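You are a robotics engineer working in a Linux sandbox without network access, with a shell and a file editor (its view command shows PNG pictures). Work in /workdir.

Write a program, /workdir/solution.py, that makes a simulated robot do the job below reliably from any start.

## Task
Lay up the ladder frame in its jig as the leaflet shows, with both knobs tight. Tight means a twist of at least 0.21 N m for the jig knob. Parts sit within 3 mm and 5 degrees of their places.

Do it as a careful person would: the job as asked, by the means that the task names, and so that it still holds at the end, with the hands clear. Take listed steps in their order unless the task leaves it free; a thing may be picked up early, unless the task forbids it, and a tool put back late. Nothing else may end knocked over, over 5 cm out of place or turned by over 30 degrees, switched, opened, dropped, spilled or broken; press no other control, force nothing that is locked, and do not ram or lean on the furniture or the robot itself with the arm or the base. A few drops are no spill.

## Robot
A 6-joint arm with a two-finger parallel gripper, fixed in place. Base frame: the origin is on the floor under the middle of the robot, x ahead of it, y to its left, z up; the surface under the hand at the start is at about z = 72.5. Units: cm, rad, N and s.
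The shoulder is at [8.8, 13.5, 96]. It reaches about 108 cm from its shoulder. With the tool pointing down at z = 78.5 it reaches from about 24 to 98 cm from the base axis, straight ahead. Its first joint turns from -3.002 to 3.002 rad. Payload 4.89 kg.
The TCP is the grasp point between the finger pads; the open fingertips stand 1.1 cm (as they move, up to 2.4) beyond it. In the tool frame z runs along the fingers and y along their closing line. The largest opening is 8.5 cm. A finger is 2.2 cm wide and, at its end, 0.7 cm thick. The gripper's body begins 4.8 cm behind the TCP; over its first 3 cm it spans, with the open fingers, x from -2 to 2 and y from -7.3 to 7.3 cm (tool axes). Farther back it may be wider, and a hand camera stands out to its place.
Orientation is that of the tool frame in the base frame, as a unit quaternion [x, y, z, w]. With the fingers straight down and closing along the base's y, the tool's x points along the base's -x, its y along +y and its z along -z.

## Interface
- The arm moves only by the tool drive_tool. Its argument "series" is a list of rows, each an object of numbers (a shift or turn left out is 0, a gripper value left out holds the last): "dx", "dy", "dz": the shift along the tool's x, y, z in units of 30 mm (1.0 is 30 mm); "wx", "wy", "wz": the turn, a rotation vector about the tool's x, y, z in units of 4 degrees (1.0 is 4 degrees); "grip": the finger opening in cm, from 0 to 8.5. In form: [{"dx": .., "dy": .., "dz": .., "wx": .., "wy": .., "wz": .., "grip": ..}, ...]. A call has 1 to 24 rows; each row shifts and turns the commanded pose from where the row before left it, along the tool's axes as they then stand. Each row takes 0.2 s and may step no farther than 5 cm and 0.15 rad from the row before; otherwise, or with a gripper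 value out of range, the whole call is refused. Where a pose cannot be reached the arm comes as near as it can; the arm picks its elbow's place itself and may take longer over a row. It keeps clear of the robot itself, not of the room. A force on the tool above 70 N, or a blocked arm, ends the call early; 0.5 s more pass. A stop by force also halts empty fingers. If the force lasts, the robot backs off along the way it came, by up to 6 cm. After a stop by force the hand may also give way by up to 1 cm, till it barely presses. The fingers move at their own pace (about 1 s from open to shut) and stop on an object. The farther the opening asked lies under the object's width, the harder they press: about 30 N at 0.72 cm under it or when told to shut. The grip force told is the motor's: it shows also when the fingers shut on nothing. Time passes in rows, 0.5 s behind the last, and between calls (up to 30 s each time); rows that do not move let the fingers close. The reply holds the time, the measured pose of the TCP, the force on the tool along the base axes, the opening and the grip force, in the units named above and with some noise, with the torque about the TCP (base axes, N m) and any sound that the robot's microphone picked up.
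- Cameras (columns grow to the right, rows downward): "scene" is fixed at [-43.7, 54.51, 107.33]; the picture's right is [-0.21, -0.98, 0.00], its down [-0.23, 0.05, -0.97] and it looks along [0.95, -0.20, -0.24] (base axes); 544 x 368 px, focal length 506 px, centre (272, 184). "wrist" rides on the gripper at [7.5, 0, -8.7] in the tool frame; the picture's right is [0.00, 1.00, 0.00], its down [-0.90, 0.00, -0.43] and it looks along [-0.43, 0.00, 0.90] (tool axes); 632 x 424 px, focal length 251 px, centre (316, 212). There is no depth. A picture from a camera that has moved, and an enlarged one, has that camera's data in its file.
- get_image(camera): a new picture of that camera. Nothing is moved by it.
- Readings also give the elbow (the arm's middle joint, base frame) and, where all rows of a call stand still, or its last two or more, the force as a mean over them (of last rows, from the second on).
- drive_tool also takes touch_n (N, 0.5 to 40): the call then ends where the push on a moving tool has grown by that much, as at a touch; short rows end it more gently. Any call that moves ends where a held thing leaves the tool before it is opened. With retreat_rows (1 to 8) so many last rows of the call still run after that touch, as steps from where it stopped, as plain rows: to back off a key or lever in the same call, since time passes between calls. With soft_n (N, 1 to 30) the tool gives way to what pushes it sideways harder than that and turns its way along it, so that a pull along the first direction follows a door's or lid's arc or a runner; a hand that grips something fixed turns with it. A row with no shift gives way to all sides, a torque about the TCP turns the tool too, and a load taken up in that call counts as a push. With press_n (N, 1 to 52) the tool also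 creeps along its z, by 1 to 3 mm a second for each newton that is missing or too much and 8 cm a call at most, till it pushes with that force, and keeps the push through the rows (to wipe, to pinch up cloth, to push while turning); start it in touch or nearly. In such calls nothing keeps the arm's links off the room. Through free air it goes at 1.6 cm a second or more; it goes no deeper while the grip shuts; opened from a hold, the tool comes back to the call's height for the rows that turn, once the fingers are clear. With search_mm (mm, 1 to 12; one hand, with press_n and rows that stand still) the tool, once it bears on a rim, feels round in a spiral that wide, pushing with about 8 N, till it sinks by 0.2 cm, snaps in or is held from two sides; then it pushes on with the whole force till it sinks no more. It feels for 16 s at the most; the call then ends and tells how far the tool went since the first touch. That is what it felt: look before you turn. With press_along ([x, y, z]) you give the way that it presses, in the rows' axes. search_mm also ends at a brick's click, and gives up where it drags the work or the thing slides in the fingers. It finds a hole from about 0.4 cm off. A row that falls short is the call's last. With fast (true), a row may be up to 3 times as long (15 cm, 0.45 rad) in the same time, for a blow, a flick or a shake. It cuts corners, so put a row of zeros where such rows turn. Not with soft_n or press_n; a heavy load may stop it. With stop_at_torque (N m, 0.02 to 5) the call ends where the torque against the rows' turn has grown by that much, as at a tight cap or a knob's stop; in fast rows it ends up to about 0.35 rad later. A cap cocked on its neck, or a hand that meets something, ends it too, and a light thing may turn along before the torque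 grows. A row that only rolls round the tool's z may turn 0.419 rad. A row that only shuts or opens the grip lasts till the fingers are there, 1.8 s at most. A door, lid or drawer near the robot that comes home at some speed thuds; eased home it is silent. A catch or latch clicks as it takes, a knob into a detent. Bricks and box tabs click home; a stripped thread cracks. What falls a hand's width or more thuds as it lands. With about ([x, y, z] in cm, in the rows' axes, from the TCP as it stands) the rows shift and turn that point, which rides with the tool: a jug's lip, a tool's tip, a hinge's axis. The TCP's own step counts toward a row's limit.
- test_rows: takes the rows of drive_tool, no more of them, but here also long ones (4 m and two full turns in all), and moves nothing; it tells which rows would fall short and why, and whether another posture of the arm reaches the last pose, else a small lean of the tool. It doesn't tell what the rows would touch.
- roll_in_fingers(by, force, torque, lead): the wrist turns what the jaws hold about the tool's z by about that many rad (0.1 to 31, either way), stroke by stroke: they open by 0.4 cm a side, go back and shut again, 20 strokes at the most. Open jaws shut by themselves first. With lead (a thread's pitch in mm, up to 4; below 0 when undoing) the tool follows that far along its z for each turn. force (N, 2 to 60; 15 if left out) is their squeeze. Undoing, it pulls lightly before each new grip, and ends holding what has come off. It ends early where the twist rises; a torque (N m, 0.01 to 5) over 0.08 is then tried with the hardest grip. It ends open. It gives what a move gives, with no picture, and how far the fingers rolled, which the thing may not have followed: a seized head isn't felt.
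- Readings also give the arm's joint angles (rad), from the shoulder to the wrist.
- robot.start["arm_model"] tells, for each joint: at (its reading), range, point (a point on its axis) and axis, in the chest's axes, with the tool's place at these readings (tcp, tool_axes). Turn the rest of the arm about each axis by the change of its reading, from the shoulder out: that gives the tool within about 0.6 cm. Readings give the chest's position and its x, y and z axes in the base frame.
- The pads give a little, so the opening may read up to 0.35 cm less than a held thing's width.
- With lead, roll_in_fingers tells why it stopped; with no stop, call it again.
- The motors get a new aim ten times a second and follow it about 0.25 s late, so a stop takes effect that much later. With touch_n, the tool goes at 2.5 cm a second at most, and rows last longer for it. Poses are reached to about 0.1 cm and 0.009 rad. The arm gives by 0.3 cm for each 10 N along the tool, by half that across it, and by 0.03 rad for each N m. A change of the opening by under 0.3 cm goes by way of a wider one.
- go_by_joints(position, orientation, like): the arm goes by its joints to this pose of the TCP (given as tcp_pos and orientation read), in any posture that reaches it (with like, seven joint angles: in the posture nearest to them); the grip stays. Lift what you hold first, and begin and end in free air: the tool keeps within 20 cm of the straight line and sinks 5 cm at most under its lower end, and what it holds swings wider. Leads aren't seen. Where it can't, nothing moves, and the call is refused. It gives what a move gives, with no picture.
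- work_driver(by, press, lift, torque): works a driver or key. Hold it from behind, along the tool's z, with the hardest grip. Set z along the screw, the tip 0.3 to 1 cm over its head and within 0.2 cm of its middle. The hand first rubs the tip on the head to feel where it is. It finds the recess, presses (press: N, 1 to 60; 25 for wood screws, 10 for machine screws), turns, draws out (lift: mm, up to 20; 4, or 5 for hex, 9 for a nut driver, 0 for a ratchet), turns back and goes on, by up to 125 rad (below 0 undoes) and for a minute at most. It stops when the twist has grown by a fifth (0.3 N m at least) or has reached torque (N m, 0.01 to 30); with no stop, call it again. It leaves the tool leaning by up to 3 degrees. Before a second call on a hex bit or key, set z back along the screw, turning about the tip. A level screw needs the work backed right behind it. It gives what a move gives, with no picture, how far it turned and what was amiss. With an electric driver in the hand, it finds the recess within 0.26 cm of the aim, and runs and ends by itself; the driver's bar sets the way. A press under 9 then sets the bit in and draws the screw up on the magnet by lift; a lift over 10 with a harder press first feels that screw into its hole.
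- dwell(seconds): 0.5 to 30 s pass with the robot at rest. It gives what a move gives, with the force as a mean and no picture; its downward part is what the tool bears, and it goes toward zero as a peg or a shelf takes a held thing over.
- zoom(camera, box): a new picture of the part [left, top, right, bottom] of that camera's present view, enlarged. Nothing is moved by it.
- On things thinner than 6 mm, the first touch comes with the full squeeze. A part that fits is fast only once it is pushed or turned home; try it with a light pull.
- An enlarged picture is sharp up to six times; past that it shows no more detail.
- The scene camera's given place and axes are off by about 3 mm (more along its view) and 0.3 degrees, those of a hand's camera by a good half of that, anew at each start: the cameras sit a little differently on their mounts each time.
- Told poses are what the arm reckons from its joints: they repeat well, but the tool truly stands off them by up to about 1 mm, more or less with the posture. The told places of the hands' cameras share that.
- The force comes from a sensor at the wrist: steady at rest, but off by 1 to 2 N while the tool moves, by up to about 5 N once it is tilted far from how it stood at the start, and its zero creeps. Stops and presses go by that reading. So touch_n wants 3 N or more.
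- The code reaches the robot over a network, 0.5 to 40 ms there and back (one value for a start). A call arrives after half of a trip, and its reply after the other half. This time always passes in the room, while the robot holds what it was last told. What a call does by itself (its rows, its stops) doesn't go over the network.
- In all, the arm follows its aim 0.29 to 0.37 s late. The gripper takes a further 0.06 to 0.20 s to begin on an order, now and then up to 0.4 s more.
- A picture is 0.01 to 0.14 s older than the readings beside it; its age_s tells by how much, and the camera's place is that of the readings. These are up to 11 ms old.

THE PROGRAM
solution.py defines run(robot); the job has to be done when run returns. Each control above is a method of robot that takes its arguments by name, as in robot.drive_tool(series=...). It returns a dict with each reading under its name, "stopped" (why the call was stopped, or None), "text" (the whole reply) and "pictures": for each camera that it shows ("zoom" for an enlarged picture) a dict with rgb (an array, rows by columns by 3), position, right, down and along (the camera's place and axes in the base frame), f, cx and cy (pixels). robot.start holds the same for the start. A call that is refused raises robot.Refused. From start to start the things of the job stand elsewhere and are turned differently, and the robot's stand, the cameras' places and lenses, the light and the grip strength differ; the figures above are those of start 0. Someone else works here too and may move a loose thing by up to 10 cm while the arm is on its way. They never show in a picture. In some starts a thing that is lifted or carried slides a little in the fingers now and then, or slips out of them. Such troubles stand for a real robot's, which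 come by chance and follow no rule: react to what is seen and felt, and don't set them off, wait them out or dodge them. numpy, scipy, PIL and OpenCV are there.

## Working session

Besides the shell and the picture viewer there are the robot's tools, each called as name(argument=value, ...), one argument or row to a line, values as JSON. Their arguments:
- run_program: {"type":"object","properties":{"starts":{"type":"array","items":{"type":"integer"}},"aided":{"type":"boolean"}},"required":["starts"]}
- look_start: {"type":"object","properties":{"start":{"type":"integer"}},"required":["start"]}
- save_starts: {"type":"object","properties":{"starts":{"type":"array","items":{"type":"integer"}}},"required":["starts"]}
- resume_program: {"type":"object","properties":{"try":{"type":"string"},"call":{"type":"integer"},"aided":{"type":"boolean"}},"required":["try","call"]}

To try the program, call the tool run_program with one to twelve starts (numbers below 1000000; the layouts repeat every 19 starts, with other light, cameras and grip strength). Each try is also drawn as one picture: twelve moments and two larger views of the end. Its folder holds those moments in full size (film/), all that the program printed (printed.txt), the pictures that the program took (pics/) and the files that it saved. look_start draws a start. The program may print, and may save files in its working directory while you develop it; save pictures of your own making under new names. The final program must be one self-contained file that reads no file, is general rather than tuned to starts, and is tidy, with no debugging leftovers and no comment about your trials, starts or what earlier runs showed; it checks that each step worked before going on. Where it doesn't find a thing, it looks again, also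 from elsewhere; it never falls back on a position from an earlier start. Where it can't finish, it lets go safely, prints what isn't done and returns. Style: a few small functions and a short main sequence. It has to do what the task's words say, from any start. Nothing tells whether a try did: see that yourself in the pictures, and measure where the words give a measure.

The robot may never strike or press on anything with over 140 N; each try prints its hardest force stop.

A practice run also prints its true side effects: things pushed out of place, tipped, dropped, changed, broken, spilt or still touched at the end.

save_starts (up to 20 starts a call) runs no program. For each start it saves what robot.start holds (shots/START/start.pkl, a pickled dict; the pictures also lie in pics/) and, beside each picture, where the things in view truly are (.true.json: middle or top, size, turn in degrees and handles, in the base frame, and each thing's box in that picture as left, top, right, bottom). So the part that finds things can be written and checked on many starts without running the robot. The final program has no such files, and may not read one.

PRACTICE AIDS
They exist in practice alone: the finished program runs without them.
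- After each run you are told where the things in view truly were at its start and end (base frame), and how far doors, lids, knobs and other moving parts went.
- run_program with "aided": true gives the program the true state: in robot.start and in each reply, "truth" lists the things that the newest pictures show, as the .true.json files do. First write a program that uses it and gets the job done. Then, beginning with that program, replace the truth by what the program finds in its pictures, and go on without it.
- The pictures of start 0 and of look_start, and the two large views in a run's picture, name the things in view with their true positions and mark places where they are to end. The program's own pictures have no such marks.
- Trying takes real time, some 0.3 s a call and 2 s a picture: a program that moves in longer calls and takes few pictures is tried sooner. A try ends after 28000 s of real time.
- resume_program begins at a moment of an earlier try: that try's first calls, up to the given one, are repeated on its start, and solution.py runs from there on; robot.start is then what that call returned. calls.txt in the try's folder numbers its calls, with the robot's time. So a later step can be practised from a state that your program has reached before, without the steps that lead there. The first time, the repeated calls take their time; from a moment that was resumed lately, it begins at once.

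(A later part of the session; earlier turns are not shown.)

run_program(
  starts=[437,456,425,426,427,428,429,430,431,434,435,436],
)

```text
start 437: the program ran to its end; ended at 1163 s after 544 calls; force stops 0; side effects: none; picture: runs/034_start437/film.png
truly, at the start (base frame, cm): jig pin middle [83.7, -10.1, 75.2], turned 90.0 degrees; flanged bush middle [91.9, 19.8, 74.3], turned 36.0 degrees; jig pin middle [40.9, 17.7, 76.4], turned -141.0 degrees; flanged bush middle [79.8, 27.0, 74.3], turned 153.0 degrees; jig pin middle [83.1, -1.6, 75.2], turned -2.0 degrees; flanged bush middle [58.8, 0.9, 73.4], turned 59.0 degrees; jig pin middle [51.2, 8.3, 76.4], turned -49.0 degrees; flanged bush middle [101.5, 11.1, 74.3], turned 18.0 degrees; side rail middle [36.8, 41.7, 73.7], turned 45.0 degrees; slotted end tube middle [19.2, 47.2, 73.7], turned 15.0 degrees; lifting lug middle [77.0, 10.2, 76.2], turned -41.0 degrees; bridge clamp middle [35.5, 23.4, 73.1], turned -47.0 degrees; side rail middle [33.6, 48.1, 73.7], turned 51.0 degrees; slotted end tube middle [29.2, 65.9, 73.7], turned -171.0 degrees; lifting lug middle [79.9, 13.6, 76.2], turned -41.0 degrees; bridge clamp middle [51.6, 8.6, 73.1], turned -63.0 degrees
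truly, at the end (base frame, cm): jig pin middle [69.5, 25.4, 77.0], turned 122.0 degrees; flanged bush middle [49.9, 41.8, 78.1], turned 66.0 degrees; jig pin middle [40.1, 27.6, 77.0], turned -141.0 degrees; flanged bush middle [39.7, 31.5, 78.1], turned -161.0 degrees; jig pin middle [56.0, 11.8, 77.0], turned 11.0 degrees; flanged bush middle [70.1, 21.7, 78.1], turned 75.0 degrees; jig pin middle [53.7, 41.2, 77.0], turned -18.0 degrees; flanged bush middle [59.6, 11.2, 78.1], turned 23.0 degrees; side rail middle [60.0, 31.7, 77.3], turned -45.0 degrees; slotted end tube middle [44.4, 37.0, 77.3], turned 45.0 degrees; lifting lug middle [44.4, 37.0, 79.3], turned 45.0 degrees; bridge clamp middle [49.6, 31.7, 79.2], turned 45.0 degrees; side rail middle [49.7, 21.3, 77.3], turned -45.0 degrees; slotted end tube middle [65.2, 16.1, 77.3], turned -135.0 degrees; lifting lug middle [65.2, 16.1, 79.3], turned 45.0 degrees; bridge clamp middle [60.0, 21.3, 79.2], turned 45.0 degrees
Trying again: the part slipped out of the fingers.
The frame is laid up and clamped.
sim time 1163.4

start 456: the program ran to its end; ended at 1170 s after 542 calls; force stops 0; side effects: none; picture: runs/034_start456/film.png
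truly, at the start (base frame, cm): jig pin middle [83.7, -10.1, 75.2], turned 90.0 degrees; flanged bush middle [91.9, 19.8, 74.3], turned 36.0 degrees; jig pin middle [40.9, 17.7, 76.4], turned -141.0 degrees; flanged bush middle [79.8, 27.0, 74.3], turned 153.0 degrees; jig pin middle [83.1, -1.6, 75.2], turned -2.0 degrees; flanged bush middle [58.8, 0.9, 73.4], turned 59.0 degrees; jig pin middle [51.2, 8.3, 76.4], turned -49.0 degrees; flanged bush middle [101.5, 11.1, 74.3], turned 18.0 degrees; side rail middle [36.8, 41.7, 73.7], turned 45.0 degrees; slotted end tube middle [19.2, 47.2, 73.7], turned 15.0 degrees; lifting lug middle [77.0, 10.2, 76.2], turned -41.0 degrees; bridge clamp middle [35.5, 23.4, 73.1], turned -47.0 degrees; side rail middle [33.6, 48.1, 73.7], turned 51.0 degrees; slotted end tube middle [29.2, 65.9, 73.7], turned -171.0 degrees; lifting lug middle [79.9, 13.6, 76.2], turned -41.0 degrees; bridge clamp middle [51.6, 8.6, 73.1], turned -63.0 degrees
truly, at the end (base frame, cm): jig pin middle [69.5, 25.4, 77.0], turned 120.0 degrees; flanged bush middle [50.0, 41.8, 78.1], turned 65.0 degrees; jig pin middle [40.1, 27.7, 77.0], turned -129.0 degrees; flanged bush middle [39.6, 31.4, 78.1], turned -161.0 degrees; jig pin middle [56.0, 11.8, 77.0], turned 11.0 degrees; flanged bush middle [70.0, 21.7, 78.1], turned 128.0 degrees; jig pin middle [53.7, 41.2, 77.0], turned -11.0 degrees; flanged bush middle [59.7, 11.2, 78.1], turned 22.0 degrees; side rail middle [60.0, 31.7, 77.3], turned -45.0 degrees; slotted end tube middle [44.4, 37.0, 77.3], turned 45.0 degrees; lifting lug middle [44.4, 37.0, 79.3], turned 46.0 degrees; bridge clamp middle [49.5, 31.7, 79.2], turned 45.0 degrees; side rail middle [49.6, 21.3, 77.3], turned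 -45.0 degrees; slotted end tube middle [65.2, 16.1, 77.3], turned -135.0 degrees; lifting lug middle [65.1, 16.1, 79.3], turned 45.0 degrees; bridge clamp middle [60.0, 21.2, 79.2], turned 45.0 degrees
The frame is laid up and clamped.
sim time 1169.8

start 425: the program ran to its end; ended at 1103 s after 513 calls; force stops 0; side effects: none; picture: runs/034_start425/film.png
truly, at the start (base frame, cm): jig pin middle [60.5, 7.1, 75.2], turned 108.0 degrees; flanged bush middle [87.5, 14.5, 74.3], turned -109.0 degrees; jig pin middle [67.1, -2.3, 75.2], turned 154.0 degrees; flanged bush middle [80.5, 5.6, 74.3], turned -108.0 degrees; jig pin middle [66.4, 15.6, 75.2], turned -142.0 degrees; flanged bush middle [70.2, 18.3, 74.3], turned 103.0 degrees; jig pin middle [50.0, 21.4, 75.2], turned -16.0 degrees; flanged bush middle [84.1, 8.9, 74.3], turned -132.0 degrees; side rail middle [41.3, 54.7, 73.7], turned 43.0 degrees; slotted end tube middle [21.0, 58.1, 73.7], turned 12.0 degrees; lifting lug middle [81.7, 20.9, 76.2], turned -45.0 degrees; bridge clamp middle [37.2, 31.4, 73.1], turned -47.0 degrees; side rail middle [34.4, 57.4, 73.7], turned 51.0 degrees; slotted end tube middle [37.3, 76.8, 73.7], turned 164.0 degrees; lifting lug middle [84.9, 24.0, 76.2], turned -45.0 degrees; bridge clamp middle [54.0, 19.3, 73.1], turned -55.0 degrees
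truly, at the end (base frame, cm): jig pin middle [59.5, 22.4, 77.0], turned 124.0 degrees; flanged bush middle [43.0, 42.1, 78.1], turned -52.0 degrees; jig pin middle [73.1, 36.0, 77.0], turned -174.0 degrees; flanged bush middle [63.3, 22.0, 78.1], turned -98.0 degrees; jig pin middle [57.2, 51.8, 77.0], turned -111.0 degrees; flanged bush middle [53.4, 52.4, 78.1], turned 179.0 degrees; jig pin middle [43.7, 38.2, 77.0], turned 1.0 degrees; flanged bush middle [73.7, 32.2, 78.1], turned -50.0 degrees; side rail middle [63.6, 42.3, 77.3], turned -45.0 degrees; slotted end tube middle [47.9, 47.6, 77.3], turned 45.0 degrees; lifting lug middle [47.8, 47.6, 79.3], turned 45.0 degrees; bridge clamp middle [53.1, 42.3, 79.2], turned 45.0 degrees; side rail middle [53.2, 32.0, 77.3], turned -45.0 degrees; slotted end tube middle [68.8, 26.7, 77.3], turned -135.0 degrees; lifting lug middle [68.8, 26.7, 79.3], turned 45.0 degrees; bridge clamp middle [63.6, 31.9, 79.2], turned 45.0 degrees
The frame is laid up and clamped.
sim time 1102.7

start 426: the program ran to its end; ended at 1571 s after 677 calls; force stops 0; side effects: none; picture: runs/034_start426/film.png
truly, at the start (base frame, cm): jig pin middle [43.2, 31.4, 75.2], turned 86.0 degrees; flanged bush middle [88.1, 19.7, 74.3], turned 166.0 degrees; jig pin middle [58.2, 12.5, 75.2], turned -36.0 degrees; flanged bush middle [71.3, 49.7, 74.4], turned 147.0 degrees; jig pin middle [51.1, 24.6, 76.4], turned -162.0 degrees; flanged bush middle [94.5, 13.6, 74.3], turned 45.0 degrees; jig pin middle [74.2, 31.5, 73.5], turned 118.0 degrees; flanged bush middle [86.4, 39.6, 74.3], turned 92.0 degrees; side rail middle [40.1, 60.1, 73.7], turned 42.0 degrees; slotted end tube middle [20.1, 71.2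, 73.7], turned 6.0 degrees; lifting lug middle [81.7, 27.9, 76.2], turned -45.0 degrees; bridge clamp middle [37.2, 38.7, 73.1], turned 113.0 degrees; side rail middle [33.6, 64.7, 73.7], turned 45.0 degrees; slotted end tube middle [39.6, 83.8, 73.7], turned 89.0 degrees; lifting lug middle [84.9, 31.1, 76.2], turned -45.0 degrees; bridge clamp middle [53.3, 21.0, 73.1], turned -48.0 degrees
truly, at the end (base frame, cm): jig pin middle [43.7, 45.3, 77.0], turned 88.0 degrees; flanged bush middle [53.5, 59.4, 78.1], turned -174.0 degrees; jig pin middle [59.5, 29.5, 77.0], turned -20.0 degrees; flanged bush middle [73.5, 39.2, 78.1], turned 72.0 degrees; jig pin middle [57.2, 58.9, 77.0], turned -142.0 degrees; flanged bush middle [63.2, 29.0, 78.1], turned 60.0 degrees; jig pin middle [73.1, 43.0, 77.0], turned -25.0 degrees; flanged bush middle [43.0, 49.1, 78.1], turned 128.0 degrees; side rail middle [63.5, 49.3, 77.3], turned -45.0 degrees; slotted end tube middle [68.7, 33.8, 77.3], turned 45.0 degrees; lifting lug middle [47.9, 54.6, 79.3], turned 45.0 degrees; bridge clamp middle [53.1, 49.4, 79.2], turned 45.0 degrees; side rail middle [53.1, 39.1, 77.3], turned -45.0 degrees; slotted end tube middle [47.9, 54.6, 77.3], turned 45.0 degrees; lifting lug middle [68.7, 33.8, 79.3], turned 45.0 degrees; bridge clamp middle [63.5, 39.0, 79.2], turned 45.0 degrees
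Trying again: the part slipped out of the fingers.
Trying again: the fingers did not get the pin.
Trying again: the part slipped out of the fingers.
Trying again: the knob has slid too far in the fingers.
The frame is laid up and clamped.
sim time 1571.3

start 427: the program ran to its end; ended at 1123 s after 524 calls; force stops 0; side effects: none; picture: runs/034_start427/film.png
truly, at the start (base frame, cm): jig pin middle [54.5, 11.4, 75.2], turned 76.0 degrees; flanged bush middle [54.0, 21.9, 73.4], turned -171.0 degrees; jig pin middle [50.3, 14.8, 75.2], turned -66.0 degrees; flanged bush middle [79.3, 0.4, 74.3], turned -14.0 degrees; jig pin middle [62.5, 19.7, 75.2], turned -159.0 degrees; flanged bush middle [62.5, 5.3, 74.3], turned -66.0 degrees; jig pin middle [67.2, 0.6, 75.2], turned -112.0 degrees; flanged bush middle [77.7, 40.9, 74.3], turned -124.0 degrees; side rail middle [59.7, 60.5, 73.7], turned -45.0 degrees; slotted end tube middle [12.3, 61.5, 73.7], turned -1.0 degrees; lifting lug middle [78.1, 24.4, 76.2], turned -45.0 degrees; bridge clamp middle [23.7, 46.9, 73.1], turned -51.0 degrees; side rail middle [34.7, 66.1, 73.7], turned 41.0 degrees; slotted end tube middle [40.2, 82.6, 73.7], turned -127.0 degrees; lifting lug middle [81.3, 27.6, 76.2], turned -45.0 degrees; bridge clamp middle [50.3, 20.6, 73.1], turned -45.0 degrees
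truly, at the end (base frame, cm): jig pin middle [55.9, 26.0, 77.0], turned 91.0 degrees; flanged bush middle [70.1, 35.7, 78.1], turned -6.0 degrees; jig pin middle [40.1, 41.8, 77.0], turned -36.0 degrees; flanged bush middle [59.7, 25.5, 78.1], turned 14.0 degrees; jig pin middle [53.7, 55.3, 77.0], turned -81.0 degrees; flanged bush middle [50.0, 55.9, 78.1], turned -51.0 degrees; jig pin middle [69.5, 39.5, 77.0], turned -80.0 degrees; flanged bush middle [39.5, 45.6, 78.1], turned -79.0 degrees; side rail middle [60.0, 45.8, 77.3], turned -45.0 degrees; slotted end tube middle [65.2, 30.3, 77.3], turned 45.0 degrees; lifting lug middle [44.5, 51.3, 79.3], turned 45.0 degrees; bridge clamp middle [60.0, 35.4, 79.2], turned -135.0 degrees; side rail middle [49.6, 35.5, 77.3], turned -45.0 degrees; slotted end tube middle [44.5, 51.2, 77.3], turned -135.0 degrees; lifting lug middle [65.2, 30.3, 79.3], turned 45.0 degrees; bridge clamp middle [49.5, 45.9, 79.2], turned 45.0 degrees
Trying again: the fingers met something by the rail.
The frame is laid up and clamped.
sim time 1123.1

start 428: the program ran to its end; ended at 1073 s after 524 calls; force stops 0; side effects: none; picture: runs/034_start428/film.png
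truly, at the start (base frame, cm): jig pin middle [47.7, 26.7, 76.4], turned -86.0 degrees; flanged bush middle [67.8, 51.4, 74.3], turned 119.0 degrees; jig pin middle [61.4, 6.6, 75.2], turned -159.0 degrees; flanged bush middle [81.1, 12.0, 74.3], turned -49.0 degrees; jig pin middle [79.3, -0.8, 75.2], turned 140.0 degrees; flanged bush middle [71.7, 46.3, 74.3], turned -67.0 degrees; jig pin middle [86.3, 30.5, 75.2], turned 46.0 degrees; flanged bush middle [77.5, 34.9, 74.3], turned 148.0 degrees; side rail middle [36.7, 55.2, 73.7], turned 47.0 degrees; slotted end tube middle [22.3, 59.0, 73.7], turned 45.0 degrees; lifting lug middle [77.2, 22.2, 76.2], turned -48.0 degrees; bridge clamp middle [47.1, 21.1, 73.1], turned -46.0 degrees; side rail middle [37.4, 66.7, 73.7], turned -134.0 degrees; slotted end tube middle [19.5, 67.3, 73.7], turned 1.0 degrees; lifting lug middle [80.6, 25.2, 76.2], turned -48.0 degrees; bridge clamp middle [52.6, 22.3, 73.1], turned -47.0 degrees
truly, at the end (base frame, cm): jig pin middle [40.1, 41.8, 77.0], turned -70.0 degrees; flanged bush middle [39.6, 45.6, 78.1], turned 149.0 degrees; jig pin middle [55.9, 26.0, 77.0], turned -131.0 degrees; flanged bush middle [70.1, 35.8, 78.1], turned 13.0 degrees; jig pin middle [69.5, 39.5, 77.0], turned 168.0 degrees; flanged bush middle [49.9, 56.0, 78.1], turned -70.0 degrees; jig pin middle [53.7, 55.3, 77.0], turned 75.0 degrees; flanged bush middle [59.7, 25.4, 78.1], turned -167.0 degrees; side rail middle [60.0, 45.9, 77.3], turned -45.0 degrees; slotted end tube middle [44.4, 51.1, 77.3], turned 45.0 degrees; lifting lug middle [44.5, 51.1, 79.3], turned 45.0 degrees; bridge clamp middle [49.6, 45.9, 79.2], turned 45.0 degrees; side rail middle [49.7, 35.5, 77.3], turned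 135.0 degrees; slotted end tube middle [65.2, 30.2, 77.3], turned 45.0 degrees; lifting lug middle [65.2, 30.2, 79.3], turned 45.0 degrees; bridge clamp middle [60.0, 35.5, 79.2], turned 45.0 degrees
The frame is laid up and clamped.
sim time 1073.0

start 429: the program ran to its end; ended at 975 s after 495 calls; force stops 0; side effects: none; picture: runs/034_start429/film.png
truly, at the start (base frame, cm): jig pin middle [79.8, 17.7, 75.2], turned 63.0 degrees; flanged bush middle [45.5, 19.8, 74.3], turned 44.0 degrees; jig pin middle [48.2, 27.0, 75.2], turned 83.0 degrees; flanged bush middle [79.1, 39.6, 74.3], turned -68.0 degrees; jig pin middle [38.6, 29.3, 75.2], turned -95.0 degrees; flanged bush middle [67.4, 54.9, 74.3], turned -91.0 degrees; jig pin middle [58.5, 11.2, 75.2], turned -24.0 degrees; flanged bush middle [82.6, 33.4, 74.3], turned -79.0 degrees; side rail middle [22.6, 75.6, 73.7], turned -148.0 degrees; slotted end tube middle [22.3, 60.5, 73.7], turned 27.0 degrees; lifting lug middle [78.1, 24.4, 76.2], turned -45.0 degrees; bridge clamp middle [31.3, 43.3, 73.1], turned 141.0 degrees; side rail middle [42.0, 66.4, 73.7], turned -126.0 degrees; slotted end tube middle [47.7, 83.1, 73.7], turned -136.0 degrees; lifting lug middle [81.3, 27.6, 76.2], turned -45.0 degrees; bridge clamp middle [50.3, 20.6, 73.1], turned -45.0 degrees
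truly, at the end (base frame, cm): jig pin middle [69.5, 39.5, 77.0], turned 79.0 degrees; flanged bush middle [39.6, 45.6, 78.1], turned 102.0 degrees; jig pin middle [53.7, 55.3, 77.0], turned 85.0 degrees; flanged bush middle [59.7, 25.4, 78.1], turned -68.0 degrees; jig pin middle [40.1, 41.8, 77.0], turned -96.0 degrees; flanged bush middle [49.9, 55.9, 78.1], turned -91.0 degrees; jig pin middle [55.9, 26.0, 77.0], turned -9.0 degrees; flanged bush middle [70.1, 35.8, 78.1], turned -62.0 degrees; side rail middle [49.6, 35.5, 77.3], turned 135.0 degrees; slotted end tube middle [44.5, 51.2, 77.3], turned 45.0 degrees; lifting lug middle [44.5, 51.1, 79.3], turned 45.0 degrees; bridge clamp middle [60.0, 35.4, 79.2], turned 45.0 degrees; side rail middle [60.0, 45.9, 77.3], turned 135.0 degrees; slotted end tube middle [65.3, 30.3, 77.3], turned -135.0 degrees; lifting lug middle [65.3, 30.3, 79.3], turned 44.0 degrees; bridge clamp middle [49.6, 45.9, 79.2], turned 45.0 degrees
The frame is laid up and clamped.
sim time 975.5

start 430: the program ran to its end; ended at 1280 s after 592 calls; force stops 0; side effects: none; picture: runs/034_start430/film.png
truly, at the start (base frame, cm): jig pin middle [62.6, 15.1, 75.2], turned -42.0 degrees; flanged bush middle [90.7, 7.9, 74.3], turned 163.0 degrees; jig pin middle [56.9, 27.1, 75.2], turned 123.0 degrees; flanged bush middle [64.6, 7.9, 74.3], turned 58.0 degrees; jig pin middle [46.2, 27.9, 75.2], turned 13.0 degrees; flanged bush middle [65.4, 60.4, 74.3], turned -45.0 degrees; jig pin middle [94.7, 31.6, 75.2], turned -61.0 degrees; flanged bush middle [89.5, 33.2, 75.0], turned -52.0 degrees; side rail middle [41.7, 61.6, 73.7], turned 47.0 degrees; slotted end tube middle [24.4, 71.1, 73.7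], turned 71.0 degrees; lifting lug middle [82.1, 29.4, 76.2], turned -41.0 degrees; bridge clamp middle [39.6, 39.4, 73.1], turned -50.0 degrees; side rail middle [36.0, 65.3, 73.7], turned 50.0 degrees; slotted end tube middle [32.4, 85.4, 73.7], turned -72.0 degrees; lifting lug middle [85.0, 32.8, 76.2], turned -41.0 degrees; bridge clamp middle [53.9, 24.2, 73.1], turned -45.0 degrees
truly, at the end (base frame, cm): jig pin middle [59.5, 29.5, 77.0], turned -29.0 degrees; flanged bush middle [73.6, 39.3, 78.1], turned -143.0 degrees; jig pin middle [57.2, 58.9, 77.0], turned 149.0 degrees; flanged bush middle [63.2, 29.0, 78.1], turned 84.0 degrees; jig pin middle [43.6, 45.3, 77.0], turned 26.0 degrees; flanged bush middle [43.1, 49.2, 78.1], turned -8.0 degrees; jig pin middle [73.0, 43.1, 77.0], turned -47.0 degrees; flanged bush middle [53.5, 59.4, 78.1], turned -53.0 degrees; side rail middle [63.6, 49.3, 77.3], turned -45.0 degrees; slotted end tube middle [47.8, 54.6, 77.3], turned 45.0 degrees; lifting lug middle [47.8, 54.6, 79.3], turned 46.0 degrees; bridge clamp middle [63.6, 39.0, 79.2], turned 45.0 degrees; side rail middle [53.1, 39.1, 77.3], turned -45.0 degrees; slotted end tube middle [68.8, 33.9, 77.3], turned -135.0 degrees; lifting lug middle [68.9, 33.9, 79.3], turned -135.0 degrees; bridge clamp middle [53.2, 49.5, 79.2], turned 45.0 degrees
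Trying again: the lug does not go in.
Trying again: the part slipped out of the fingers.
The frame is laid up and clamped.
sim time 1279.6

start 431: the program ran to its end; ended at 1164 s after 544 calls; force stops 0; side effects: none; picture: runs/034_start431/film.png
truly, at the start (base frame, cm): jig pin middle [93.1, 10.0, 75.2], turned 29.0 degrees; flanged bush middle [81.3, 44.7, 74.3], turned 76.0 degrees; jig pin middle [96.8, 7.4, 75.2], turned -43.0 degrees; flanged bush middle [102.5, 17.7, 74.3], turned -25.0 degrees; jig pin middle [54.0, 28.6, 75.2], turned 114.0 degrees; flanged bush middle [96.9, 15.4, 74.3], turned 125.0 degrees; jig pin middle [69.9, 4.3, 75.2], turned 143.0 degrees; flanged bush middle [90.1, 35.1, 74.3], turned -20.0 degrees; side rail middle [44.4, 55.5, 73.7], turned 44.0 degrees; slotted end tube middle [24.1, 67.9, 73.7], turned -5.0 degrees; lifting lug middle [88.5, 22.0, 76.2], turned -51.0 degrees; bridge clamp middle [43.0, 36.1, 73.1], turned -48.0 degrees; side rail middle [42.7, 66.0, 73.7], turned 56.0 degrees; slotted end tube middle [44.2, 83.4, 73.7], turned -124.0 degrees; lifting lug middle [92.0, 24.8, 76.2], turned -51.0 degrees; bridge clamp middle [57.3, 18.1, 73.1], turned -38.0 degrees
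truly, at the end (base frame, cm): jig pin middle [63.0, 26.0, 77.0], turned 45.0 degrees; flanged bush middle [77.0, 35.7, 78.1], turned -126.0 degrees; jig pin middle [76.6, 39.5, 77.0], turned -23.0 degrees; flanged bush middle [66.8, 25.3, 78.1], turned -8.0 degrees; jig pin middle [47.2, 41.8, 77.0], turned 99.0 degrees; flanged bush middle [57.0, 55.9, 78.1], turned 140.0 degrees; jig pin middle [60.7, 55.4, 77.0], turned -174.0 degrees; flanged bush middle [46.7, 45.6, 78.1], turned 25.0 degrees; side rail middle [67.0, 45.8, 77.3], turned -45.0 degrees; slotted end tube middle [51.4, 51.0, 77.3], turned 45.0 degrees; lifting lug middle [51.4, 51.0, 79.3], turned 46.0 degrees; bridge clamp middle [67.2, 35.4, 79.2], turned 45.0 degrees; side rail middle [56.7, 35.4, 77.3], turned -45.0 degrees; slotted end tube middle [72.2, 30.2, 77.3], turned -135.0 degrees; lifting lug middle [72.2, 30.2, 79.3], turned 45.0 degrees; bridge clamp middle [56.7, 45.9, 79.2], turned 45.0 degrees
Trying again: the part slipped out of the fingers.
The frame is laid up and clamped.
sim time 1164.2

start 434: the program ran to its end; ended at 1260 s after 595 calls; force stops 0; side effects: none; picture: runs/034_start434/film.png
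truly, at the start (base frame, cm): jig pin middle [58.1, 12.4, 76.4], turned 23.0 degrees; flanged bush middle [49.0, 15.2, 74.3], turned 48.0 degrees; jig pin middle [91.0, 7.1, 75.2], turned -7.0 degrees; flanged bush middle [75.0, 45.7, 74.3], turned -130.0 degrees; jig pin middle [44.3, 30.0, 76.4], turned -39.0 degrees; flanged bush middle [57.0, 19.9, 74.3], turned -99.0 degrees; jig pin middle [83.4, 0.8, 75.2], turned 117.0 degrees; flanged bush middle [61.0, 6.1, 74.3], turned -87.0 degrees; side rail middle [43.5, 54.4, 73.7], turned 39.0 degrees; slotted end tube middle [24.5, 65.0, 73.7], turned -60.0 degrees; lifting lug middle [81.7, 20.9, 76.2], turned -45.0 degrees; bridge clamp middle [40.8, 31.8, 73.1], turned -29.0 degrees; side rail middle [39.6, 60.4, 73.7], turned 43.0 degrees; slotted end tube middle [39.6, 77.6, 73.7], turned 137.0 degrees; lifting lug middle [84.9, 24.0, 76.2], turned -45.0 degrees; bridge clamp middle [53.9, 17.1, 73.1], turned -45.0 degrees
truly, at the end (base frame, cm): jig pin middle [57.2, 51.8, 77.0], turned 50.0 degrees; flanged bush middle [43.1, 41.9, 78.1], turned 127.0 degrees; jig pin middle [73.0, 36.0, 77.0], turned 5.0 degrees; flanged bush middle [53.4, 52.5, 78.1], turned -128.0 degrees; jig pin middle [43.6, 38.3, 77.0], turned -24.0 degrees; flanged bush middle [73.6, 32.3, 78.1], turned -93.0 degrees; jig pin middle [59.5, 22.4, 77.0], turned 146.0 degrees; flanged bush middle [63.2, 21.8, 78.1], turned -52.0 degrees; side rail middle [63.5, 42.3, 77.3], turned -45.0 degrees; slotted end tube middle [47.9, 47.6, 77.3], turned -135.0 degrees; lifting lug middle [47.9, 47.6, 79.3], turned 45.0 degrees; bridge clamp middle [63.5, 31.8, 79.2], turned 44.0 degrees; side rail middle [53.2, 31.9, 77.3], turned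 -45.0 degrees; slotted end tube middle [68.7, 26.5, 77.3], turned 45.0 degrees; lifting lug middle [68.8, 26.5, 79.3], turned 45.0 degrees; bridge clamp middle [53.2, 42.4, 79.2], turned 45.0 degrees
Trying again: the part slipped out of the fingers.
Trying again: the part slipped out of the fingers.
Trying again: the part slipped out of the fingers.
Trying again: the knob did not come tight.
The frame is laid up and clamped.
sim time 1260.2

start 435: the program ran to its end; ended at 1083 s after 515 calls; force stops 0; side effects: none; picture: runs/034_start435/film.png
truly, at the start (base frame, cm): jig pin middle [78.1, 29.0, 75.2], turned -85.0 degrees; flanged bush middle [95.5, 37.0, 74.3], turned 91.0 degrees; jig pin middle [86.0, -3.1, 75.2], turned 132.0 degrees; flanged bush middle [83.1, 29.9, 75.0], turned -104.0 degrees; jig pin middle [98.0, 17.1, 75.2], turned -139.0 degrees; flanged bush middle [97.8, 28.6, 74.3], turned -75.0 degrees; jig pin middle [52.0, 22.6, 75.2], turned 71.0 degrees; flanged bush middle [96.1, 22.5, 74.3], turned -60.0 degrees; side rail middle [39.1, 50.6, 73.7], turned 45.0 degrees; slotted end tube middle [17.9, 58.4, 73.7], turned -122.0 degrees; lifting lug middle [81.7, 20.9, 76.2], turned -45.0 degrees; bridge clamp middle [39.6, 33.0, 73.1], turned -47.0 degrees; side rail middle [37.3, 62.9, 73.7], turned 40.0 degrees; slotted end tube middle [32.5, 76.1, 73.7], turned 27.0 degrees; lifting lug middle [84.9, 24.0, 76.2], turned -45.0 degrees; bridge clamp middle [53.6, 13.0, 73.1], turned 144.0 degrees
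truly, at the end (base frame, cm): jig pin middle [57.2, 51.8, 77.0], turned -56.0 degrees; flanged bush middle [73.4, 32.2, 78.1], turned 158.0 degrees; jig pin middle [59.5, 22.4, 77.0], turned 161.0 degrees; flanged bush middle [43.1, 42.0, 78.1], turned -8.0 degrees; jig pin middle [73.0, 36.0, 77.0], turned -123.0 degrees; flanged bush middle [63.3, 21.9, 78.1], turned -76.0 degrees; jig pin middle [43.7, 38.2, 77.0], turned 72.0 degrees; flanged bush middle [53.2, 52.3, 78.1], turned -51.0 degrees; side rail middle [63.4, 42.3, 77.3], turned -45.0 degrees; slotted end tube middle [47.8, 47.5, 77.3], turned -135.0 degrees; lifting lug middle [47.9, 47.5, 79.3], turned 45.0 degrees; bridge clamp middle [63.5, 31.8, 79.2], turned 45.0 degrees; side rail middle [53.2, 31.9, 77.3], turned -45.0 degrees; slotted end tube middle [68.6, 26.6, 77.3], turned 45.0 degrees; lifting lug middle [68.6, 26.6, 79.3], turned 45.0 degrees; bridge clamp middle [53.1, 42.3, 79.2], turned -135.0 degrees
Trying again: the fingers met something by the clamp.
The frame is laid up and clamped.
sim time 1082.5

start 436: the program ran to its end; ended at 1074 s after 513 calls; force stops 0; side effects: none; picture: runs/034_start436/film.png
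truly, at the start (base frame, cm): jig pin middle [68.4, -0.3, 75.2], turned -168.0 degrees; flanged bush middle [103.8, 25.1, 74.3], turned -50.0 degrees; jig pin middle [56.3, 12.1, 76.4], turned -33.0 degrees; flanged bush middle [79.3, 20.4, 74.3], turned -21.0 degrees; jig pin middle [73.3, 15.1, 75.2], turned 145.0 degrees; flanged bush middle [80.3, -4.4, 74.3], turned 28.0 degrees; jig pin middle [79.1, 35.7, 75.2], turned 136.0 degrees; flanged bush middle [84.0, 1.7, 74.3], turned 97.0 degrees; side rail middle [42.1, 48.0, 73.7], turned 43.0 degrees; slotted end tube middle [25.7, 51.9, 73.7], turned 16.0 degrees; lifting lug middle [86.5, 16.7, 76.2], turned -48.0 degrees; bridge clamp middle [41.4, 29.3, 73.1], turned -55.0 degrees; side rail middle [43.9, 58.2, 73.7], turned 49.0 degrees; slotted end tube middle [37.5, 70.7, 73.7], turned -151.0 degrees; lifting lug middle [89.9, 19.7, 76.2], turned -48.0 degrees; bridge clamp middle [55.7, 13.8, 73.1], turned 131.0 degrees
truly, at the end (base frame, cm): jig pin middle [76.6, 32.5, 77.0], turned -139.0 degrees; flanged bush middle [77.2, 28.6, 78.1], turned -94.0 degrees; jig pin middle [47.2, 34.7, 77.0], turned 0.0 degrees; flanged bush middle [46.7, 38.5, 78.1], turned 83.0 degrees; jig pin middle [63.0, 18.9, 77.0], turned 145.0 degrees; flanged bush middle [66.8, 18.3, 78.1], turned 35.0 degrees; jig pin middle [60.7, 48.3, 77.0], turned 137.0 degrees; flanged bush middle [57.1, 48.8, 78.1], turned 143.0 degrees; side rail middle [56.7, 28.4, 77.3], turned -45.0 degrees; slotted end tube middle [51.5, 44.0, 77.3], turned 45.0 degrees; lifting lug middle [51.4, 44.0, 79.3], turned 45.0 degrees; bridge clamp middle [56.7, 38.7, 79.2], turned 45.0 degrees; side rail middle [67.1, 38.7, 77.3], turned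 -45.0 degrees; slotted end tube middle [72.2, 23.1, 77.3], turned -135.0 degrees; lifting lug middle [72.2, 23.2, 79.3], turned 45.0 degrees; bridge clamp middle [67.1, 28.4, 79.2], turned -135.0 degrees
The frame is laid up and clamped.
sim time 1074.2
```

```bash
cd /workdir; show(){ echo == $1; awk -v a=$2 -v b=$3 '$1>=a && $1<=b' runs/$1/log.txt | cut -c1-250; }; grep -H TROUBLE runs/034_start4{26,30,34,27,35}/log.txt runs/033_start421/log.txt | cut -c1-170; t=$(grep 'did not come tight' runs/034_start434/log.txt | awk '{print $1}'); show 034_start434 $((t-130)) $((t+150)); t=$(grep 'does not go in' runs/034_start430/log.txt | awk '{print $1}'); show 034_start430 $((t-80)) $((t+60))
```

```text
runs/034_start426/log.txt: 262 TROUBLE the part slipped out of the fingers 0.0 [61.11 39.49 84.83]  | stopped in row 14: the held thing left the tool; the commanded pose 
runs/034_start426/log.txt: 330 TROUBLE the fingers did not get the pin 3.41 [66.93 33.42 79.15] 
runs/034_start426/log.txt: 977 TROUBLE the part slipped out of the fingers 0.0 [41.45 57.24 84.67]  | stopped in row 9: the held thing left the tool; the commanded pose i
runs/034_start426/log.txt:1117 TROUBLE the knob has slid too far in the fingers 3.2 [53.05 49.44 85.29] 
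runs/034_start430/log.txt: 644 TROUBLE the lug does not go in 0.59 [69.12 34.3  86.35] 
runs/034_start430/log.txt: 711 TROUBLE the part slipped out of the fingers 0.0 [42.9  53.72 89.28]  | stopped in row 9: the held thing left the tool; the commanded pose i
runs/034_start434/log.txt: 130 TROUBLE the part slipped out of the fingers 0.0 [63.14 34.89 88.57]  | stopped in row 19: the held thing left the tool; the commanded pose 
runs/034_start434/log.txt: 220 TROUBLE the part slipped out of the fingers 0.0 [83.56 19.05 86.83]  | stopped in row 12: the held thing left the tool; the commanded pose 
runs/034_start434/log.txt: 377 TROUBLE the part slipped out of the fingers 0.0 [48.5  62.17 83.26]  | stopped in row 13: the held thing left the tool; the commanded pose 
runs/034_start434/log.txt:1213 TROUBLE the knob did not come tight 0.0 [63.46 31.92 83.97]  | fingers rolled: 3.979 | strokes: 3 | stopped: the grip shut on nothing
runs/034_start427/log.txt: 217 TROUBLE the fingers met something by the rail 3.92 [59.69 60.44 77.18]  | stopped in row 12: the force on the tool changed by as much as wa
runs/034_start435/log.txt: 601 TROUBLE the fingers met something by the clamp 3.89 [53.44 13.06 75.9 ]  | stopped in row 12: the force on the tool changed by as much as w
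runs/033_start421/log.txt: 395 TROUBLE the part slipped out of the fingers 0.0 [69.12 47.64 81.28]  | stopped in row 13: the held thing left the tool; the commanded pose 
runs/033_start421/log.txt: 575 TROUBLE the lug does not go in 0.61 [47.99 47.75 85.99] 
== 034_start434
1111 rolled [63.58 31.82 83.87] 4.72 [0.12, 0.03, -0.03]  | fingers rolled: 18.326 | strokes: 7
1176 rolled [63.6  31.88 83.69] 4.72 [0.14, 0.03, -0.03]  | fingers rolled: 15.708 | strokes: 6
1213 rolled [63.46 31.92 83.97] 0.0 [0.12, 0.04, -0.03]  | fingers rolled: 3.979 | strokes: 3 | stopped: the grip shut on nothing
1213 TROUBLE the knob did not come tight 0.0 [63.46 31.92 83.97]  | fingers rolled: 3.979 | strokes: 3 | stopped: the grip shut on nothing
1229 PLACED clamp 0.9 0.5 [-0.08 -0.03 -0.12 -0.   -0.01 -0.01]
1234 seen knob 0.85 [-0.01 -0.01  0.   -0.    0.    0.02] grasp 0.14 3.17 [ 7.4  -0.    6.71 -1.57  2.72  0.  ]
1240 grip 3.16 27.7 [-0.02 -0.04 -0.05  0.    0.    0.  ] [1.1, -2.7, 1.3] [0.09, 0.19, -0.01]
1241 FAST [ 0.01 -0.01  0.02] [0.3, -0.6, -0.2] 3.16  | stopped in row 3: the force on the tool changed by as much as was asked; the commanded pose now lies on the row's line, as far along as the tool got
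1254 rolled [63.49 31.8  82.83] 4.72 [0.12, 0.07, -0.03]  | fingers rolled: 0.0 | strokes: 2 | stopped: the twist at the wrist rose to the torque asked for
1259 PLACED knob 0.85 0.24 [ 0.01  0.01 -0.05 -0.02  0.01  0.  ]
== 034_start430
 580 searched [-0.06  0.33  2.88] [-1.5, -4.5, 8.2] 
 581 in hand 0.79 0.79 [-0.   -0.04 -0.    0.   -0.   -0.  ] 0.59 [1.4, 0.0, 4.0] [0.22, -0.03, -0.01]
 581 host 0.9 [ 0.01  0.07 -0.02]
 583 down [0.05 0.08 2.87] [1.3, -0.8, 1.2] [0.17, 0.02, -0.01]
 601 searched [0.18 0.33 2.8 ] [-1.6, -3.4, 6.4] 
 602 in hand 0.8 0.8 [-0.    0.01  0.    0.    0.   -0.  ] 0.59 [0.6, 0.3, 2.0] [0.16, -0.02, -0.02]
 602 host 0.91 [ 0.04  0.14 -0.02]
 605 down [ 0.04 -0.02  2.8 ] [0.0, -1.5, 0.1] [0.07, 0.02, -0.02]
 622 searched [0.29 0.05 2.72] [-1.8, -0.9, 6.3] 
 624 in hand 0.81 0.81 [-0.05  0.04 -0.01 -0.    0.    0.  ] 0.59 [0.7, -1.3, -0.4] [0.13, 0.05, 0.0]
 624 host 0.9 [ 0.03  0.15 -0.02]
 626 down [ 0.01 -0.06  2.69] [0.9, -1.3, 0.7] [0.21, 0.06, 0.0]
 643 searched [0.18 0.22 2.67] [0.2, -2.3, 5.6] 
 644 TROUBLE the lug does not go in 0.59 [69.12 34.3  86.35] 
 657 parked [-27.    -6.    -1.2   -0.    -0.    -1.31] [ 0.02 -0.02  0.36] [0.7, -0.2, 0.5]
 668 forget lug 0.52
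 668 match lug 0.67 [-27.19  -5.38  -1.2   -0.    -0.    -1.31]
 684   close 0.72 [-27.21  -5.37  -1.21  -0.    -0.    -1.3 ] [0. 0. 1.]
 700 seen lug 0.78 [-0.02  0.01  0.    0.   -0.   -0.  ] grasp 0.09 0.6 [-27.21  -5.37   3.28   2.5   -1.91   0.  ]
```

```bash
cd /workdir; ls; ls runs | tail -5; wc -l src/*; cat dev/make.sh
```

```text
dev
pics
runs
shots
solution.py
src
start0
034_start434
034_start435
034_start436
034_start437
034_start456
  174 src/a_geometry.py
  143 src/b_models.py
  176 src/c_vision.py
  182 src/d_detect.py
  102 src/e_arm.py
  221 src/f_plan.py
  185 src/g_cell.py
  335 src/h_job.py
   61 src/z_probe.txt
 1579 total
#!/bin/sh
# dev build keeps the DEV lines; "final" strips them; "drop SEED KINDS" adds deliberate drops
cd /workdir
if [ "$1" = final ]; then cat src/[a-y]_*.py | grep -v '# DEV$' | sed 's/^          cell.explore()/        cell.explore()/' | cat -s | python -c "
import sys,re
s=sys.stdin.read(); s=re.sub(r'\n\n(?=(def |class |@|# ---))',r'\n\n\n',s); s=re.sub(r'(# -{20,}.*)\n\n\n',r'\1\n\n',s); sys.stdout.write(s)" > solution.py
elif [ "$1" = drop ]; then (cat src/[a-y]_*.py dev/x_dev.py; echo "SEED = $2; DROP_KINDS = '$3'.split(',')"; cat dev/x_drop.py) > solution.py
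else cat src/[a-y]_*.py dev/x_dev.py > solution.py; fi
python -c "import ast;ast.parse(open('solution.py').read())" && wc -l solution.py
```

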